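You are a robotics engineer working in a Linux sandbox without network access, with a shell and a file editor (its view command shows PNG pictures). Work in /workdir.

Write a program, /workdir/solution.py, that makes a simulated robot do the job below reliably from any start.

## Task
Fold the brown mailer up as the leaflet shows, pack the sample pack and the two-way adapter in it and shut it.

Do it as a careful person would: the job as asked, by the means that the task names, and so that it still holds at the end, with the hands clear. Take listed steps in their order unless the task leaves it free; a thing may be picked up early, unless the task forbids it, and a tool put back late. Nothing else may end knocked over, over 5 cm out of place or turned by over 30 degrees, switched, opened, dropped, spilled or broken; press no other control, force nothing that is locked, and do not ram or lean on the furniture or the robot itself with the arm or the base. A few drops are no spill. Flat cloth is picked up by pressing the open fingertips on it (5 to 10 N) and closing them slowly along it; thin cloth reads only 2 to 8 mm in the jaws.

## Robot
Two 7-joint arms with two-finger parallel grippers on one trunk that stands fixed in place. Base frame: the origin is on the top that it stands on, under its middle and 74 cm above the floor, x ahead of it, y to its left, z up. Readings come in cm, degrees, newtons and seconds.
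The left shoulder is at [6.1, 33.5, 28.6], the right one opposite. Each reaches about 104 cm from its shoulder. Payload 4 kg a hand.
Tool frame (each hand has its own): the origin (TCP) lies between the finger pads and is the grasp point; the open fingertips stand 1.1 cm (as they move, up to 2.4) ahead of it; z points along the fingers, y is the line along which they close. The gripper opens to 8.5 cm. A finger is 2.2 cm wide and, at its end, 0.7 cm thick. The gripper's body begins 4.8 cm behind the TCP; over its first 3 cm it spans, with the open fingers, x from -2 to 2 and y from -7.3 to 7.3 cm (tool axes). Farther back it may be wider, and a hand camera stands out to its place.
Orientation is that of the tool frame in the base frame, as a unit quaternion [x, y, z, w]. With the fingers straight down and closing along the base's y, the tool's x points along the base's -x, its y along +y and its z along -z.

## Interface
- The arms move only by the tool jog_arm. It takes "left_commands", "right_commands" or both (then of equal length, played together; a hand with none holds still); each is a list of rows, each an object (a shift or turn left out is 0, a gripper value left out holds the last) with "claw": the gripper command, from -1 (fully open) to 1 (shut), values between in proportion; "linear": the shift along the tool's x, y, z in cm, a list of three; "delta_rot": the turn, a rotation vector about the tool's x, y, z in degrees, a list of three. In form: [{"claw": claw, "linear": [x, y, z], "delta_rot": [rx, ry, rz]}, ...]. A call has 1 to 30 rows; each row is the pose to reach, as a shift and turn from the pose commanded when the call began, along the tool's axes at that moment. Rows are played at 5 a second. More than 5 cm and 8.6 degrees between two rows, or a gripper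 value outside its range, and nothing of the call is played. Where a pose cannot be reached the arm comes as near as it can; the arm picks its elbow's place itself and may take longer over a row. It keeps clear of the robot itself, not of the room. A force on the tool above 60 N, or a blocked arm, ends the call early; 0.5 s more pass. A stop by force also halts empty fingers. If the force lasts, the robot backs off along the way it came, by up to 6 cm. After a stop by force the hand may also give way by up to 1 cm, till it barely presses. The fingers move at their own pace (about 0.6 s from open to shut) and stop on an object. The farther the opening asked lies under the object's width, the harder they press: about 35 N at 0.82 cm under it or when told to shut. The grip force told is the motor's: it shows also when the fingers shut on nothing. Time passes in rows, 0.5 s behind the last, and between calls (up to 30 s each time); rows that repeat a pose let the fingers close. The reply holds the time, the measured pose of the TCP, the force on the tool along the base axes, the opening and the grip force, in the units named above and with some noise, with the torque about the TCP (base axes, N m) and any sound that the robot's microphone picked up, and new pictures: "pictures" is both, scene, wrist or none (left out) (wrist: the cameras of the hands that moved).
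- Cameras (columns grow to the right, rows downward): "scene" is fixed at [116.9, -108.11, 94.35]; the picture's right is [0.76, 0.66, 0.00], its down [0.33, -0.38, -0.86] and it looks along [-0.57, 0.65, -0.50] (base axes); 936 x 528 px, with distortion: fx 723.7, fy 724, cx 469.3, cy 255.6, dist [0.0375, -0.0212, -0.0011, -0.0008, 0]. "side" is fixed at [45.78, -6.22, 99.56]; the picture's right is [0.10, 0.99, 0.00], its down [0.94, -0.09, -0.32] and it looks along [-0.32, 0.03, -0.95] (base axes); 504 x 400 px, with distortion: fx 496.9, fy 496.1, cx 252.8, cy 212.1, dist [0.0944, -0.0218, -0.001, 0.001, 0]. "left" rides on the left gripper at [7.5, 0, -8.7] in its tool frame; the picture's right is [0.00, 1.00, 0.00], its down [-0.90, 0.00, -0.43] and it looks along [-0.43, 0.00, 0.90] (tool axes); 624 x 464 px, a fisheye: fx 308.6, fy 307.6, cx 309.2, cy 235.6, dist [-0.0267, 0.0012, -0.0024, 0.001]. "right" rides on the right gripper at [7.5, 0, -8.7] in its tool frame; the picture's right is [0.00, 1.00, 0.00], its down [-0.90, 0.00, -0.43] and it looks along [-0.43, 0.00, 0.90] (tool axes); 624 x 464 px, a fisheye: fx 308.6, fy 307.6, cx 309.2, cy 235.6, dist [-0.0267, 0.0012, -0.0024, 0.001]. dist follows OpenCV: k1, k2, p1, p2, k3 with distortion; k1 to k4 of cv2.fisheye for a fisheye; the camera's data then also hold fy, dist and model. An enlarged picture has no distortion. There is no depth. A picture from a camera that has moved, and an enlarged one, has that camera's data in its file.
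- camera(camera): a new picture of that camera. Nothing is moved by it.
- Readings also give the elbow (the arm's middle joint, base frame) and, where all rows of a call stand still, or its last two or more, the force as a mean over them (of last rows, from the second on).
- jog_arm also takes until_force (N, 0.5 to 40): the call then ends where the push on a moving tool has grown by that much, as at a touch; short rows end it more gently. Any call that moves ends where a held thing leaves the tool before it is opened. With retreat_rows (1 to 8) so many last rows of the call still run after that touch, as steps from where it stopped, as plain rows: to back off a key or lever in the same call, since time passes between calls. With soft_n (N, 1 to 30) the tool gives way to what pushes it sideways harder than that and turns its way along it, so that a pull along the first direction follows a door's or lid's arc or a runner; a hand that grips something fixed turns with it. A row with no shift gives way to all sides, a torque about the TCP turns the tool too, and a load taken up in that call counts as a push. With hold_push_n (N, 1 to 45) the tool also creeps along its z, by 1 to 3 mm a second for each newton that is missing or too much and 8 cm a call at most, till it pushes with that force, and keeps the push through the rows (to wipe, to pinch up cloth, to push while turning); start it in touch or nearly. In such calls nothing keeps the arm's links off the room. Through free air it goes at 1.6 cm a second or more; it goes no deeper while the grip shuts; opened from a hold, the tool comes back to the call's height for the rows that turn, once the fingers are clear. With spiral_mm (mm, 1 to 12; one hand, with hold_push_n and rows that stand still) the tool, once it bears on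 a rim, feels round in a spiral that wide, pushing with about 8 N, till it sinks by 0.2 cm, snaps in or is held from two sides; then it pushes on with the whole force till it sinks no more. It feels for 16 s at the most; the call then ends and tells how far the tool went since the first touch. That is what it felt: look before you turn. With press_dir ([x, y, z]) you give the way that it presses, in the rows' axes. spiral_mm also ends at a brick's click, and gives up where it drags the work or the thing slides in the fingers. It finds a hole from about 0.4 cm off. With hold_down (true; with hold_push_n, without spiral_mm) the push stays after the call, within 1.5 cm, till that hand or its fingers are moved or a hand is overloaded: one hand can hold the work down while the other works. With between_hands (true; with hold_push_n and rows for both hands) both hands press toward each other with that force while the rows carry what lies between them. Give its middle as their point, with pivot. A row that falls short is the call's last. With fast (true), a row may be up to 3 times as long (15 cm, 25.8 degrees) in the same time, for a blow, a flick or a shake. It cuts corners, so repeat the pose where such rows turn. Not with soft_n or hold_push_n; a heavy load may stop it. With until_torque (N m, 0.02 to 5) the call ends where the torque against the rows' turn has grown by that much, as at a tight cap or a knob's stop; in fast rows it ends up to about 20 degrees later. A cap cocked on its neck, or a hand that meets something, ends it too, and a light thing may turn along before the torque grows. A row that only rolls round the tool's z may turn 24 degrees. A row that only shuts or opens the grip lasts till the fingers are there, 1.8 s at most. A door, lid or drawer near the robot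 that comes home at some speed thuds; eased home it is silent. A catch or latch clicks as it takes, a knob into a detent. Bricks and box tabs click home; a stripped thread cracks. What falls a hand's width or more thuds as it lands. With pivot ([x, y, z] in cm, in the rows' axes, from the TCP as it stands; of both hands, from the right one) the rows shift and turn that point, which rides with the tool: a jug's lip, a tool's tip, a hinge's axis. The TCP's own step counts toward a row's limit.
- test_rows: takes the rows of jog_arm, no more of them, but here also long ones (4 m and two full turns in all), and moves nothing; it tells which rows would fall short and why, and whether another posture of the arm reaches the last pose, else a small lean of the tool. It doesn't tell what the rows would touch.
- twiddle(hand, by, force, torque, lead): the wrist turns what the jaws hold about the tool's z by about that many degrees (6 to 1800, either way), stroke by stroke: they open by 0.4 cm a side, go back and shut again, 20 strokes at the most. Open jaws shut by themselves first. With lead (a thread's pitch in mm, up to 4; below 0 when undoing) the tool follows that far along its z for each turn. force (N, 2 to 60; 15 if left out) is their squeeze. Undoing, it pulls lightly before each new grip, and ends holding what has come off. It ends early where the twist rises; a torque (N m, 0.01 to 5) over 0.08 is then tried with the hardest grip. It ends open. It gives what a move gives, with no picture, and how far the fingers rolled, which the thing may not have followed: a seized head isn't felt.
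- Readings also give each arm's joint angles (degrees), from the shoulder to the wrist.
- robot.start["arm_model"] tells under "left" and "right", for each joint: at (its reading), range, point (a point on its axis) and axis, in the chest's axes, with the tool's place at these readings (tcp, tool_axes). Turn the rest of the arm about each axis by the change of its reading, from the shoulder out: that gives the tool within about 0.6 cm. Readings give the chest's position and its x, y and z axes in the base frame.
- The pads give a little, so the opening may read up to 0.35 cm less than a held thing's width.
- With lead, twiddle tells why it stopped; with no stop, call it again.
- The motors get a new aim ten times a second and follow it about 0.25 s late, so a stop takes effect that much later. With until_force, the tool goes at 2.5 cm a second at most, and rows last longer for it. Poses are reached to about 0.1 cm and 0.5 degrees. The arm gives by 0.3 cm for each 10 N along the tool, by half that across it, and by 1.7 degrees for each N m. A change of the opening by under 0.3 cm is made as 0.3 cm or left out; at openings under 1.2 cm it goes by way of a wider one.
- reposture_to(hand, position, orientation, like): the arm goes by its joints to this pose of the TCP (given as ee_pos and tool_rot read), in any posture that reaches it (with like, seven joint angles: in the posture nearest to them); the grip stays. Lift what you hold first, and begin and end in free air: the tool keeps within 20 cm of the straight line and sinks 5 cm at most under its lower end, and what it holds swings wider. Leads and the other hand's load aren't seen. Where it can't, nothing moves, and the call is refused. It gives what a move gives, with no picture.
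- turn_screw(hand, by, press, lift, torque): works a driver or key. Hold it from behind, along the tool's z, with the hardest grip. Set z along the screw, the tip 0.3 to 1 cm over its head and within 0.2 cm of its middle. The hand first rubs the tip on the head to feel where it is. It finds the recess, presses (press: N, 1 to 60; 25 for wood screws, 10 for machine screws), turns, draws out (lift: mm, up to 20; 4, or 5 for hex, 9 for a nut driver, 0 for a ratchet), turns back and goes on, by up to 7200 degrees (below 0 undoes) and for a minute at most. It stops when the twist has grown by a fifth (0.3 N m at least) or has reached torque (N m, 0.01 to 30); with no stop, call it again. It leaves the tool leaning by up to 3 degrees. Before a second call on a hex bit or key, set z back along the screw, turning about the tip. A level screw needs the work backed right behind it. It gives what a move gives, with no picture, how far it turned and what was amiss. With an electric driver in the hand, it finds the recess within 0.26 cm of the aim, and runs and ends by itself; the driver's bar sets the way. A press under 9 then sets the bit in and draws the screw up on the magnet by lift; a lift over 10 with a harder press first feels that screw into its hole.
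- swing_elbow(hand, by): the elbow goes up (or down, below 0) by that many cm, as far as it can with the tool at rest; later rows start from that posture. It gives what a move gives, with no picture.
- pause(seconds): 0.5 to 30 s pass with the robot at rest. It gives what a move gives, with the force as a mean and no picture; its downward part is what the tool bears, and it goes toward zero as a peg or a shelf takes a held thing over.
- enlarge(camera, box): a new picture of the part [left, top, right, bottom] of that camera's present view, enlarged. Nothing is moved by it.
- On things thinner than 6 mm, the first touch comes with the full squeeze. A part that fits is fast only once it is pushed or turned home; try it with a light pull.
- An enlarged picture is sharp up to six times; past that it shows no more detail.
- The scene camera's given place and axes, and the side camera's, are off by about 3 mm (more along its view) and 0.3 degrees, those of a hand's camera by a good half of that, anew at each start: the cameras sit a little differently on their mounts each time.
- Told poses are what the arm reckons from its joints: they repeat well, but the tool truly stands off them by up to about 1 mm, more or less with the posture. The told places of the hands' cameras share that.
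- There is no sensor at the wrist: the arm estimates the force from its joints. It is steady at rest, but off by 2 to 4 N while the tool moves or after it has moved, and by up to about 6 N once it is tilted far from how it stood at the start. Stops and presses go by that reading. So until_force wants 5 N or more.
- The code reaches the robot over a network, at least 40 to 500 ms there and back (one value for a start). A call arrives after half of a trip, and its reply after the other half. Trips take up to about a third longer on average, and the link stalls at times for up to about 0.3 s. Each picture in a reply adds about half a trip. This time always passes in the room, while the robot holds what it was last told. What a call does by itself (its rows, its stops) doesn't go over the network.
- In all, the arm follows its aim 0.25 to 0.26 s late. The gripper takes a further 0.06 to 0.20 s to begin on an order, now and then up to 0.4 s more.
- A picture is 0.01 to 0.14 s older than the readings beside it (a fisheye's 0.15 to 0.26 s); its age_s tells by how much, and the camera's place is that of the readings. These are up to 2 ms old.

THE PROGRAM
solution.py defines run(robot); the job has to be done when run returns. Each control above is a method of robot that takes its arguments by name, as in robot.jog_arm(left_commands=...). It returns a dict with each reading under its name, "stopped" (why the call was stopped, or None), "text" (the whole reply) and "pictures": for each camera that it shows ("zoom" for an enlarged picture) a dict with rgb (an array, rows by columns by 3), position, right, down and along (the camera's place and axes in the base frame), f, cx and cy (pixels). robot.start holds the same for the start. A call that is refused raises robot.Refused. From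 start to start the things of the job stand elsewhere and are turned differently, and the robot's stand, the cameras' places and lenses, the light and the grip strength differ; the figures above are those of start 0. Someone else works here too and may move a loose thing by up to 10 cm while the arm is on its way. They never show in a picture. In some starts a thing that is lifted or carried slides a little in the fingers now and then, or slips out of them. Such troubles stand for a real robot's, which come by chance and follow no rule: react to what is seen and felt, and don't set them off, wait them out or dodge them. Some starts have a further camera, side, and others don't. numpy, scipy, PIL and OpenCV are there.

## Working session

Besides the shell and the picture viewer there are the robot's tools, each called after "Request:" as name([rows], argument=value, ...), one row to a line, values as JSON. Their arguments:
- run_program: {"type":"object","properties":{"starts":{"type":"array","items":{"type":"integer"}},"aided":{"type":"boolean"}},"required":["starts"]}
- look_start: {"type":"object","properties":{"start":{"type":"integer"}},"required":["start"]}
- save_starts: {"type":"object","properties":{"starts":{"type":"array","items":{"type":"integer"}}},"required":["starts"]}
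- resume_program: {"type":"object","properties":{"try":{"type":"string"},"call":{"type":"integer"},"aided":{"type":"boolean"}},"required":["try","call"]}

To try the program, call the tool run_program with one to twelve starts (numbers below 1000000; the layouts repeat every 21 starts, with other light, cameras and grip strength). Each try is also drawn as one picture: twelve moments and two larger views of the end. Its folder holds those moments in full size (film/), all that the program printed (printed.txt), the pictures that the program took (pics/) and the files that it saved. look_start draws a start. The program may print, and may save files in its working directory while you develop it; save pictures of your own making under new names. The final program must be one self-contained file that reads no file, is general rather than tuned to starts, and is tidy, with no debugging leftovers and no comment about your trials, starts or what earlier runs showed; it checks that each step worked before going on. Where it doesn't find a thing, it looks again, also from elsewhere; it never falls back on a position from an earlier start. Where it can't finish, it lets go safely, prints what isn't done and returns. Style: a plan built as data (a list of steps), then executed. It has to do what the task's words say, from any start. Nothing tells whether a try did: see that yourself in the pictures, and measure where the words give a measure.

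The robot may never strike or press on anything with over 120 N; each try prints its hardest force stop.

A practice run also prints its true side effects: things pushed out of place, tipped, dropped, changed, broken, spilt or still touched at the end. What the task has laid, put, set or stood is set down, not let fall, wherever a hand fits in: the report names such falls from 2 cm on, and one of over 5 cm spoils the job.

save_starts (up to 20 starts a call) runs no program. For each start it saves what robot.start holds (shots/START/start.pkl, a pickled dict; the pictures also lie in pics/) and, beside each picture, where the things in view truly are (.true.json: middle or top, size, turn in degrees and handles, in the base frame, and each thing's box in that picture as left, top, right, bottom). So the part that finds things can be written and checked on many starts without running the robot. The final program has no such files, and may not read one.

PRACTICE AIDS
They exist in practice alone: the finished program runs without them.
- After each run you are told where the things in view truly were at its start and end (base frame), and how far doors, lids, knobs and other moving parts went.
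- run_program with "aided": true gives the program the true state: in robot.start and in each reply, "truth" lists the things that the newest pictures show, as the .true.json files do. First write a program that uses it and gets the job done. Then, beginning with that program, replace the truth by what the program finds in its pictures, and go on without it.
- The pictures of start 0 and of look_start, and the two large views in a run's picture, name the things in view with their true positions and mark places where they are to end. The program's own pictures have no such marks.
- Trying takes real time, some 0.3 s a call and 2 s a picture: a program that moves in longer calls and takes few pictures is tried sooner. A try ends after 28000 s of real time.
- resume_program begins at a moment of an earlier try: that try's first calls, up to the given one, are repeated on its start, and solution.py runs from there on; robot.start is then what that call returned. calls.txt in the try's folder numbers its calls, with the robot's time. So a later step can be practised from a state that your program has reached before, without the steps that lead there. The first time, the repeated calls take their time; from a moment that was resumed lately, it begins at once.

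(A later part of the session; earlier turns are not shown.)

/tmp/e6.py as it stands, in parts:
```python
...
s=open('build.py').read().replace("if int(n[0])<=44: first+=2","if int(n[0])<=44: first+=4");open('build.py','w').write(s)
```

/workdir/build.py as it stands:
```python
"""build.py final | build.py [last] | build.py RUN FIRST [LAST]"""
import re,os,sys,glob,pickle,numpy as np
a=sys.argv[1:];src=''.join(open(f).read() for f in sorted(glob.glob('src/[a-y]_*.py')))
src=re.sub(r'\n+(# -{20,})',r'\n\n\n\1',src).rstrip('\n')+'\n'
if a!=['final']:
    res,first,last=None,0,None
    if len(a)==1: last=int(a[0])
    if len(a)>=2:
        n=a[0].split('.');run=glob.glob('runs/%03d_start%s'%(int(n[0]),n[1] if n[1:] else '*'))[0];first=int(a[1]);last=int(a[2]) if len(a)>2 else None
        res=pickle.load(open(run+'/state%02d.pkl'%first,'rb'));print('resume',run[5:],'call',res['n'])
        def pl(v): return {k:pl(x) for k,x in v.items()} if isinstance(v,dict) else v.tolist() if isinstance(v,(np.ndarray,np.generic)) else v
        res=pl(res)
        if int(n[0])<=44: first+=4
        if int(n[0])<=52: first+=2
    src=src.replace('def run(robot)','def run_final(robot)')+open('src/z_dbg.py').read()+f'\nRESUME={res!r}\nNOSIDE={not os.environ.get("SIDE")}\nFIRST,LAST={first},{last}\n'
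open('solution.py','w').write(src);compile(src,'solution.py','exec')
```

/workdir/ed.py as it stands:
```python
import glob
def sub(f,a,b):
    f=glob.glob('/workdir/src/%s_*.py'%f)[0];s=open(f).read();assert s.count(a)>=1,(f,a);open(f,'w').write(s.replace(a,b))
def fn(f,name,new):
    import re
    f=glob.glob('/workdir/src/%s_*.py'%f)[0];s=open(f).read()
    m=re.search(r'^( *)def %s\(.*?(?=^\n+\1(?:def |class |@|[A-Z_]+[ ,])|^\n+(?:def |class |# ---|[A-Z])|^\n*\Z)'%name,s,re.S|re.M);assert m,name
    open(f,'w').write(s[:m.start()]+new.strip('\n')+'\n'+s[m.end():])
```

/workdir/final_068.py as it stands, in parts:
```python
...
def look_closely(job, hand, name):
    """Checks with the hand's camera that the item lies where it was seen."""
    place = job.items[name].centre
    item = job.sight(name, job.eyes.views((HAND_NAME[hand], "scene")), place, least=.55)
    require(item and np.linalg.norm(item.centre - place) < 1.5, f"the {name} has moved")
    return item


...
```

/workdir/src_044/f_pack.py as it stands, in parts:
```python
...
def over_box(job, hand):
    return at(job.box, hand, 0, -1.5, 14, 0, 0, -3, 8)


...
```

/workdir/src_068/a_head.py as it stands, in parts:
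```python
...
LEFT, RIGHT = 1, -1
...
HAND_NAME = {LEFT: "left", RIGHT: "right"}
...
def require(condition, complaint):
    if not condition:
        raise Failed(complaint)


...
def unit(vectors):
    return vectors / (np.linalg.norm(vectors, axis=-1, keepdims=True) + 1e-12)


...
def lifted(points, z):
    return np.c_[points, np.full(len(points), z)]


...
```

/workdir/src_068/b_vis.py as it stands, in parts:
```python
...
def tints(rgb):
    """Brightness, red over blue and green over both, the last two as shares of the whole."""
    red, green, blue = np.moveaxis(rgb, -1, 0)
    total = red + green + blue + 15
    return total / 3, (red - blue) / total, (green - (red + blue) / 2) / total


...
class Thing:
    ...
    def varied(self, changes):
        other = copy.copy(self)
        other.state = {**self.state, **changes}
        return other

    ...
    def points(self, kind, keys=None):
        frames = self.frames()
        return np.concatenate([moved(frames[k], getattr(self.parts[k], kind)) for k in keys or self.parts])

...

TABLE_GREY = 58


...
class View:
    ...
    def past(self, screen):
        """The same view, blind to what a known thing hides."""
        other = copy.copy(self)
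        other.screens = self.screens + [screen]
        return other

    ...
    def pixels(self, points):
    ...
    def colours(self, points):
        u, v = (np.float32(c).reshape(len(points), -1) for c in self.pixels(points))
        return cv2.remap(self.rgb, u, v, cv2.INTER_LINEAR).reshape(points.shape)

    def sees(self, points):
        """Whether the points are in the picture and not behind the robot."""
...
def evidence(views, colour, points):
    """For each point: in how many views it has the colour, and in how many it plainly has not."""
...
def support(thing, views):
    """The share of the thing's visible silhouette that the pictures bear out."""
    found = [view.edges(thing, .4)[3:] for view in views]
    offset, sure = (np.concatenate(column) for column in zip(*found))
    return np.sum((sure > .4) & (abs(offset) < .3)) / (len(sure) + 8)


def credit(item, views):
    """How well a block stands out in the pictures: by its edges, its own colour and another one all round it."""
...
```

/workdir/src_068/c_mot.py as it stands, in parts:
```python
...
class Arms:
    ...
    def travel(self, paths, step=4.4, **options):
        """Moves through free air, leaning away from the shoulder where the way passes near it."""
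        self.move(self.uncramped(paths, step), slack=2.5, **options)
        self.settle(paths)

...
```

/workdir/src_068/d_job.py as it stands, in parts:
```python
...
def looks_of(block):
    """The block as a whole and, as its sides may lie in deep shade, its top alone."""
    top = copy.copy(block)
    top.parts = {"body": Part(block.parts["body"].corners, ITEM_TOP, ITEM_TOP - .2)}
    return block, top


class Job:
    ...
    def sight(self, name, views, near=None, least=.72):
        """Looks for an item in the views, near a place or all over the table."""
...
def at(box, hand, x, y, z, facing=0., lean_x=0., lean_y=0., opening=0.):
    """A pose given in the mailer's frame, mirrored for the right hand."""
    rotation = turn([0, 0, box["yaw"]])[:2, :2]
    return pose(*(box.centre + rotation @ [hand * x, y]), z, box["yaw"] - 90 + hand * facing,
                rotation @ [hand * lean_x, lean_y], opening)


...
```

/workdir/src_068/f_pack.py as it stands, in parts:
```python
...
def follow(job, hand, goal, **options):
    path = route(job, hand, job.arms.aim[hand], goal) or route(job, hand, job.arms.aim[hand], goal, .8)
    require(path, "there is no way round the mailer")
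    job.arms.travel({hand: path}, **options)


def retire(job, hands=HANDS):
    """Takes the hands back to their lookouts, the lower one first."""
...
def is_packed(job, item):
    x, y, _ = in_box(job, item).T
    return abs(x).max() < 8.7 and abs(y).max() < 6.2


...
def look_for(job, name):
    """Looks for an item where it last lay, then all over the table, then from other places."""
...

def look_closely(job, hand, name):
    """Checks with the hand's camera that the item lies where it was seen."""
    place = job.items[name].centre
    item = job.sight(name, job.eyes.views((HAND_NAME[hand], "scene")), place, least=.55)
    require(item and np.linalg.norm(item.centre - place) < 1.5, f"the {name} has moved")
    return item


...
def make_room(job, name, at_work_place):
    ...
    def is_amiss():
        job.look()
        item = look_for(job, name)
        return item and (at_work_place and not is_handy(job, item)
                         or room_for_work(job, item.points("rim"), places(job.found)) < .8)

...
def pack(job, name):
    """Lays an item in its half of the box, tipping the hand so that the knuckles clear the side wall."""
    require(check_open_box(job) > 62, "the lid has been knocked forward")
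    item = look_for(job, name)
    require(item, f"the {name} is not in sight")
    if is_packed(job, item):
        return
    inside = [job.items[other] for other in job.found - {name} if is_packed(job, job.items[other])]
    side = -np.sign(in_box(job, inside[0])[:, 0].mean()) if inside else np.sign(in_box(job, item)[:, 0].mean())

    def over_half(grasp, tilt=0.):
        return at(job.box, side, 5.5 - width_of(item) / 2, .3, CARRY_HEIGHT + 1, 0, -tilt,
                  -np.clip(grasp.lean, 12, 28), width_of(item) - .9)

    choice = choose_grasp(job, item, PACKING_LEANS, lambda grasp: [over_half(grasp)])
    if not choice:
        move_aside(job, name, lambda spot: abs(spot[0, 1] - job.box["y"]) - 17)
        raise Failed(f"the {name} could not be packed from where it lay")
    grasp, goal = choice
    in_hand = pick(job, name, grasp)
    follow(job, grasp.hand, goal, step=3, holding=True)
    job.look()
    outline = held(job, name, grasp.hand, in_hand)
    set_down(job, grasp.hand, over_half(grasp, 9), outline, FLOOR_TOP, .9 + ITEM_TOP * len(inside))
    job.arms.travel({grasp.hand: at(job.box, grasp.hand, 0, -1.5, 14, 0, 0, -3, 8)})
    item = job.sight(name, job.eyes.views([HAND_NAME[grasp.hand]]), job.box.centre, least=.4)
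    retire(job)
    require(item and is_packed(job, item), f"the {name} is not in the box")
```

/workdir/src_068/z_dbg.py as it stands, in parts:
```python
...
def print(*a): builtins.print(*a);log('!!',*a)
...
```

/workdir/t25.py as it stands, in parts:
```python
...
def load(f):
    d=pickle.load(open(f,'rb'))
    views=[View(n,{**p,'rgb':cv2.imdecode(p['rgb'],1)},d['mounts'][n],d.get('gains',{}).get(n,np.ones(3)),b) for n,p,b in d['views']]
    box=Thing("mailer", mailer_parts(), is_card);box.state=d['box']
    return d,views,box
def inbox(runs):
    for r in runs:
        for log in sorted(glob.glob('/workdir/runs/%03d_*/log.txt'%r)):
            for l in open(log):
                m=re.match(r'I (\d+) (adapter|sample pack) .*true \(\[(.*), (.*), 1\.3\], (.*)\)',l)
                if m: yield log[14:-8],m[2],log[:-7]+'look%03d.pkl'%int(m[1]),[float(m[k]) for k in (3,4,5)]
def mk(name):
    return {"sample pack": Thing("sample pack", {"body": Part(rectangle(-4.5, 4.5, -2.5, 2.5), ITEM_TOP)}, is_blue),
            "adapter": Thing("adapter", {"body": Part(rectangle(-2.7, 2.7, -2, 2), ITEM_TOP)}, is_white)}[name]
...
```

```bash
cd /workdir && cat > e1.py <<'EOF'
from ed import *
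sub('b','''TABLE_GREY = 58
''','''TABLE_GREY, CARD_BROWN = 58, 72
''')
sub('f','''def look_closely(''','''def over_box(box, hand):
    return at(box, hand, 0, -1.5, 14, 0, 0, -3, 8)


def look_inside(job, hand, name):
    """Looks for an item in the open box, in a picture brightened as far as the shade on its floor asks."""
    follow(job, hand, over_box(job.box, hand))
    view = job.eyes.views([HAND_NAME[hand]])[0]
    floor = job.box.points("face", ["floor"])
    floor = floor[view.past(job.box).sees(floor + [0, 0, .2])]
    view.rgb *= np.clip(CARD_BROWN / (np.median(view.colours(floor).mean(1)) + 1), 1, 3)
    item = job.sight(name, [view], job.box.centre, least=.4)
    retire(job)
    return item


def look_closely(''')
sub('f','''    item = look_for(job, name)
    require(item, f"the {name} is not in sight")
    if is_packed''','''    item = look_for(job, name) or look_inside(job, LEFT, name) or look_inside(job, RIGHT, name)
    require(item, f"the {name} is not in sight")
    if is_packed''')
sub('f','''    job.arms.travel({grasp.hand: at(job.box, grasp.hand, 0, -1.5, 14, 0, 0, -3, 8)})
    item = job.sight(name, job.eyes.views([HAND_NAME[grasp.hand]]), job.box.centre, least=.4)
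    retire(job)
''','''    job.arms.travel({grasp.hand: over_box(job.box, grasp.hand)})
    item = look_inside(job, grasp.hand, name)
''')
EOF
PYTHONPATH=. python3 e1.py && cat runs/068_start2007/pics/502_right.json | head -40; cat > t26.py <<'EOF'
from t25 import *
import json
class J(Job):
    def __init__(s,box): s.box=box;s.items={n:mk(n) for n in('sample pack','adapter')};s.found=set();s.table_end=45
def test(view,box,name,bright):
    view=copy.copy(view);view.rgb=view.rgb.copy();job=J(box)
    floor=box.points("face", ["floor"]);floor=floor[view.past(box).sees(floor+[0,0,.2])]
    g=np.clip(CARD_BROWN / (np.median(view.colours(floor).mean(1)) + 1), 1, 3)
    if bright: view.rgb*=g
    it=job.sight(name,[view],box.centre,least=.01)
    return it and (round(float(max(credit(s,[view.past(box)]) for s in looks_of(it))),2),bool(is_packed(job,it))),round(float(g),1)
for run,name,f,t in inbox([58,63]):
    d,views,box=load(f)
    if len(views)!=1: continue
    out=[]
    for k in (1,.6,.4):
        v=copy.copy(views[0]);v.rgb=v.rgb*k
        out.append(test(v,box,name,1))
    other=test(views[0],box,'adapter',1) if name!='adapter' else ''
    print(run,name[:4],*out,other)
EOF
python3 t26.py
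```

```text
{"position": [31.47, 0.02, 23.69], "right": [-0.0022, -1.0, -0.0016], "down": [-0.8805, 0.0012, 0.474], "along": [-0.474, 0.0025, -0.8805], "f": 308.6, "cx": 309.2, "cy": 235.6, "fy": 307.6, "dist": [-0.0267, 0.0012, -0.0024, 0.001], "model": "fisheye", "age_s": 0.214}058_start227 samp ((0.7, True), 1.0) ((0.7, True), 1.5) ((0.7, True), 2.2) (None, 1.0)
058_start227 adap ((0.89, True), 1.0) ((0.89, True), 1.4) ((0.89, True), 2.0) 
058_start228 samp ((0.65, True), 1.0) ((0.64, True), 1.2) ((0.63, True), 1.8) (None, 1.0)
058_start228 adap ((0.89, True), 1.0) ((0.89, True), 1.5) ((0.89, True), 2.2) 
058_start321 samp ((0.75, True), 1.0) ((0.74, True), 1.2) ((0.74, True), 1.8) (None, 1.0)
058_start321 adap ((0.89, True), 1.0) ((0.89, True), 1.4) ((0.89, True), 2.1) 
058_start323 samp ((0.7, True), 1.0) ((0.7, True), 1.4) ((0.7, True), 2.1) (None, 1.0)
058_start323 adap ((0.89, True), 1.0) ((0.89, True), 1.5) ((0.89, True), 2.2) 
058_start325 samp ((0.69, True), 1.0) ((0.68, True), 1.3) ((0.68, True), 1.9) ((0.05, False), 1.0)
058_start325 adap ((0.89, True), 1.0) ((0.89, True), 1.4) ((0.89, True), 2.0) 
058_start327 samp ((0.76, True), 1.0) ((0.76, True), 1.7) ((0.76, True), 2.6) (None, 1.0)
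058_start327 adap ((0.89, True), 1.2) ((0.89, True), 1.9) ((0.89, True), 2.8) 
058_start330 samp ((0.73, True), 1.0) ((0.73, True), 1.2) ((0.73, True), 1.7) (None, 1.0)
058_start330 adap ((0.89, True), 1.0) ((0.89, True), 1.1) ((0.89, True), 1.7) 
058_start333 samp ((0.68, True), 1.0) ((0.68, True), 1.5) ((0.68, True), 2.2) (None, 1.0)
058_start333 adap ((0.89, True), 1.0) ((0.89, True), 1.5) ((0.89, True), 2.2) 
063_start1019 samp ((0.63, True), 1.0) ((0.62, True), 1.4) ((0.62, True), 2.1) (None, 1.0)
063_start1019 adap ((0.89, True), 1.0) ((0.89, True), 1.5) ((0.89, True), 2.2) 
063_start1029 samp ((0.66, True), 1.0) ((0.66, True), 1.4) ((0.66, True), 2.0) (None, 1.0)
063_start1029 adap ((0.89, True), 1.0) ((0.89, True), 1.5) ((0.89, True), 2.2) 
063_start1030 samp ((0.7, True), 1.0) ((0.7, True), 1.5) ((0.69, True), 2.3) (None, 1.0)
063_start1030 adap ((0.89, True), 1.0) ((0.89, True), 1.5) ((0.89, True), 2.3) 
063_start1031 samp ((0.87, True), 1.0) ((0.85, True), 1.1) ((0.86, True), 1.6) (None, 1.0)
063_start1031 adap ((0.89, True), 1.0) ((0.89, True), 1.2) ((0.89, True), 1.7) 
063_start1034 samp ((0.85, True), 1.0) ((0.84, True), 1.4) ((0.84, True), 2.1) (None, 1.0)
063_start1034 adap ((0.89, True), 1.0) ((0.89, True), 1.5) ((0.89, True), 2.2) 
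063_start1036 samp ((0.61, True), 1.0) ((0.6, True), 1.3) ((0.6, True), 1.9) (None, 1.0)
063_start1036 adap ((0.89, True), 1.0) ((0.89, True), 1.4) ((0.89, True), 2.1) 
063_start1038 samp ((0.61, True), 1.0) ((0.6, True), 1.5) ((0.6, True), 2.2) (None, 1.0)
063_start1038 adap ((0.89, True), 1.0) ((0.89, True), 1.4) ((0.89, True), 2.1) 
063_start1048 samp ((0.63, True), 1.0) ((0.63, True), 1.6) ((0.63, True), 2.4) (None, 1.0)
063_start1048 adap ((0.89, True), 1.3) ((0.89, True), 2.2) ((0.89, True), 3.0) 
063_start1063 samp ((0.67, True), 1.0) ((0.67, True), 1.4) ((0.67, True), 2.0) (None, 1.0)
063_start1063 adap ((0.89, True), 1.0) ((0.89, True), 1.2) ((0.89, True), 1.8) 
063_start1064 samp ((0.68, True), 1.0) ((0.68, True), 1.4) ((0.68, True), 2.1) (None, 1.0)
063_start1064 adap ((0.89, True), 1.0) ((0.86, True), 1.4) ((0.86, True), 2.1) 
063_start1074 samp ((0.73, True), 1.0) ((0.72, True), 1.2) ((0.72, True), 1.7) ((0.18, False), 1.0)
063_start1074 adap ((0.89, True), 1.0) ((0.89, True), 1.3) ((0.89, True), 1.9) 
063_start1087 samp ((0.86, True), 1.0) ((0.85, True), 1.2) ((0.85, True), 1.8) (None, 1.0)
063_start1087 adap ((0.89, True), 1.0) ((0.89, True), 1.6) ((0.89, True), 2.3) 
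```

```bash
cd /workdir && cat > t27.py <<'EOF'
from t25 import *
R=[]
for r in (54,55,56,57,58,63):
  for log in sorted(glob.glob('/workdir/runs/%03d_*/log.txt'%r)):
    for l in open(log):
        m=re.match(r'I (\d+) (adapter|sample pack) (\S+).*true \(\[(.*), (.*), 1\.0\], (.*)\)',l)
        if not m or m[3]=='None': continue
        d,views,box=load(log[:-7]+'look%03d.pkl'%int(m[1]))
        if len(views)!=2: continue
        name=m[2];it=mk(name).varied(d['items'][name]);v=views[0]
        a=[np.median(x) for x in tints(v.colours(it.points('face')))]
        R.append((name,max(credit(s,[w.past(box) for w in views]) for s in looks_of(it)),*a,log[14:-8],m[1]))
for name in ('adapter','sample pack'):
    X=[r for r in R if r[0]==name];print(name,len(X))
    for k in (1,2): 
        for r in sorted(X,key=lambda r:r[k])[:5]: print('  c%.2f l%.0f w%.3f g%.3f'%r[1:5],*r[5:])
        print()
EOF
python3 t27.py
```

```text
adapter 99
  c0.68 l89 w-0.011 g0.012 057_start227 24
  c0.77 l260 w-0.000 g0.000 057_start211 66
  c0.78 l255 w0.016 g0.008 058_start228 76
  c0.79 l232 w0.009 g0.009 058_start333 81
  c0.79 l234 w0.010 g0.010 058_start333 82

  c0.68 l89 w-0.011 g0.012 057_start227 24
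  c0.80 l159 w0.037 g0.006 063_start1048 62
  c0.92 l191 w0.032 g0.004 063_start1048 61
  c0.88 l193 w0.039 g0.004 056_start219 86
  c0.86 l203 w0.032 g0.005 063_start1087 68

sample pack 106
  c0.49 l135 w-0.313 g-0.041 056_start219 52
  c0.49 l112 w-0.309 g-0.040 063_start1038 18
  c0.52 l138 w-0.299 g-0.039 063_start1087 18
  c0.70 l138 w-0.312 g-0.040 057_start219 18
  c0.76 l140 w-0.302 g-0.039 063_start1087 17

  c0.95 l96 w-0.331 g-0.045 058_start333 7
  c0.89 l98 w-0.352 g-0.045 063_start1030 58
  c0.94 l100 w-0.309 g-0.038 056_start226 57
  c0.95 l100 w-0.347 g-0.043 063_start1048 7
  c0.91 l100 w-0.341 g-0.043 058_start333 74
```

```bash
cd /workdir && cat > t28.py <<'EOF'
from t25 import *
ims=[]
for spec in sys.argv[1:]:
    r,k,name=spec.split(':');name={'s':'sample pack','t':'adapter'}[name];n=r.split('.')
    d,views,box=load('/workdir/runs/%03d_start%s/look%03d.pkl'%(int(n[0]),n[1],int(k)))
    it=mk(name).varied(d['items'][name]);views=[v.past(box) for v in views]
    for item in looks_of(it):
        rim = item.points("rim")
        around = rim + 1.6 * lifted(unit(rim[:, :2] - item.centre), 0);around[:, 2] = item["z"]
        has, lacks = evidence(views, item.colour, item.points("face"))
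        stray, bare = evidence([view.past(item) for view in views], item.colour, around)
        print(spec,'sup %.2f has %.2f stray %.2f bare %.2f'%(support(item,views),has.sum() / (has + lacks + .05).sum(),stray.sum() / (stray + bare + .02).sum(),(bare > .5).mean()),'credit %.2f'%credit(item,views))
    im=np.uint8(np.clip(views[0].rgb,0,255))[...,::-1].copy()
    p=it.points('rim');u,v=views[0].pixels(p)
    for a,b,s in zip(u,v,views[0].sees(p)): cv2.circle(im,(int(a),int(b)),1,(0,255,0) if s else (0,0,255),-1)
    ims.append(im[150:,100:520])
cv2.imwrite('pics/a.png',np.hstack(ims))
EOF
python3 t28.py 56.219:52:s 63.1038:18:s 63.1087:18:s 57.227:24:t
```

```text
56.219:52:s sup 0.76 has 0.77 stray 0.00 bare 0.48 credit 0.49
56.219:52:s sup 0.76 has 0.77 stray 0.00 bare 0.47 credit 0.49
63.1038:18:s sup 0.76 has 0.76 stray 0.00 bare 0.48 credit 0.49
63.1038:18:s sup 0.76 has 0.76 stray 0.00 bare 0.47 credit 0.49
63.1087:18:s sup 0.76 has 0.73 stray 0.00 bare 0.50 credit 0.52
63.1087:18:s sup 0.76 has 0.73 stray 0.00 bare 0.50 credit 0.52
57.227:24:t sup 0.52 has 0.80 stray 0.11 bare 1.00 credit 0.68
57.227:24:t sup 0.43 has 0.80 stray 0.11 bare 1.00 credit 0.64
```

View /workdir/pics/a.png

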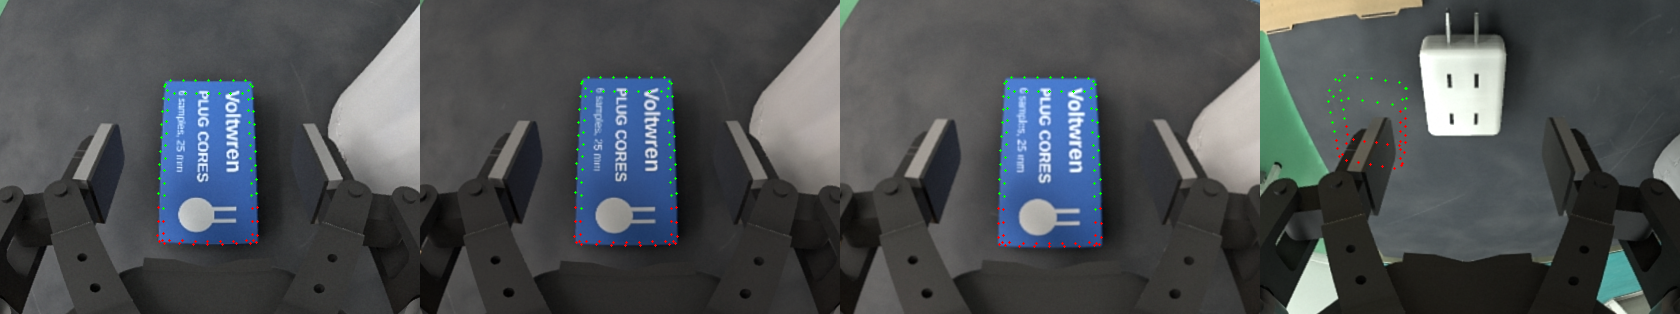

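```bash
cd /workdir && cat > e1.py <<'EOF'
from ed import *
sub('f','''place, least=.55)''','''place, least=.4)''')
EOF
PYTHONPATH=. python3 e1.py && python3 build.py
```

```text
(no output)
```

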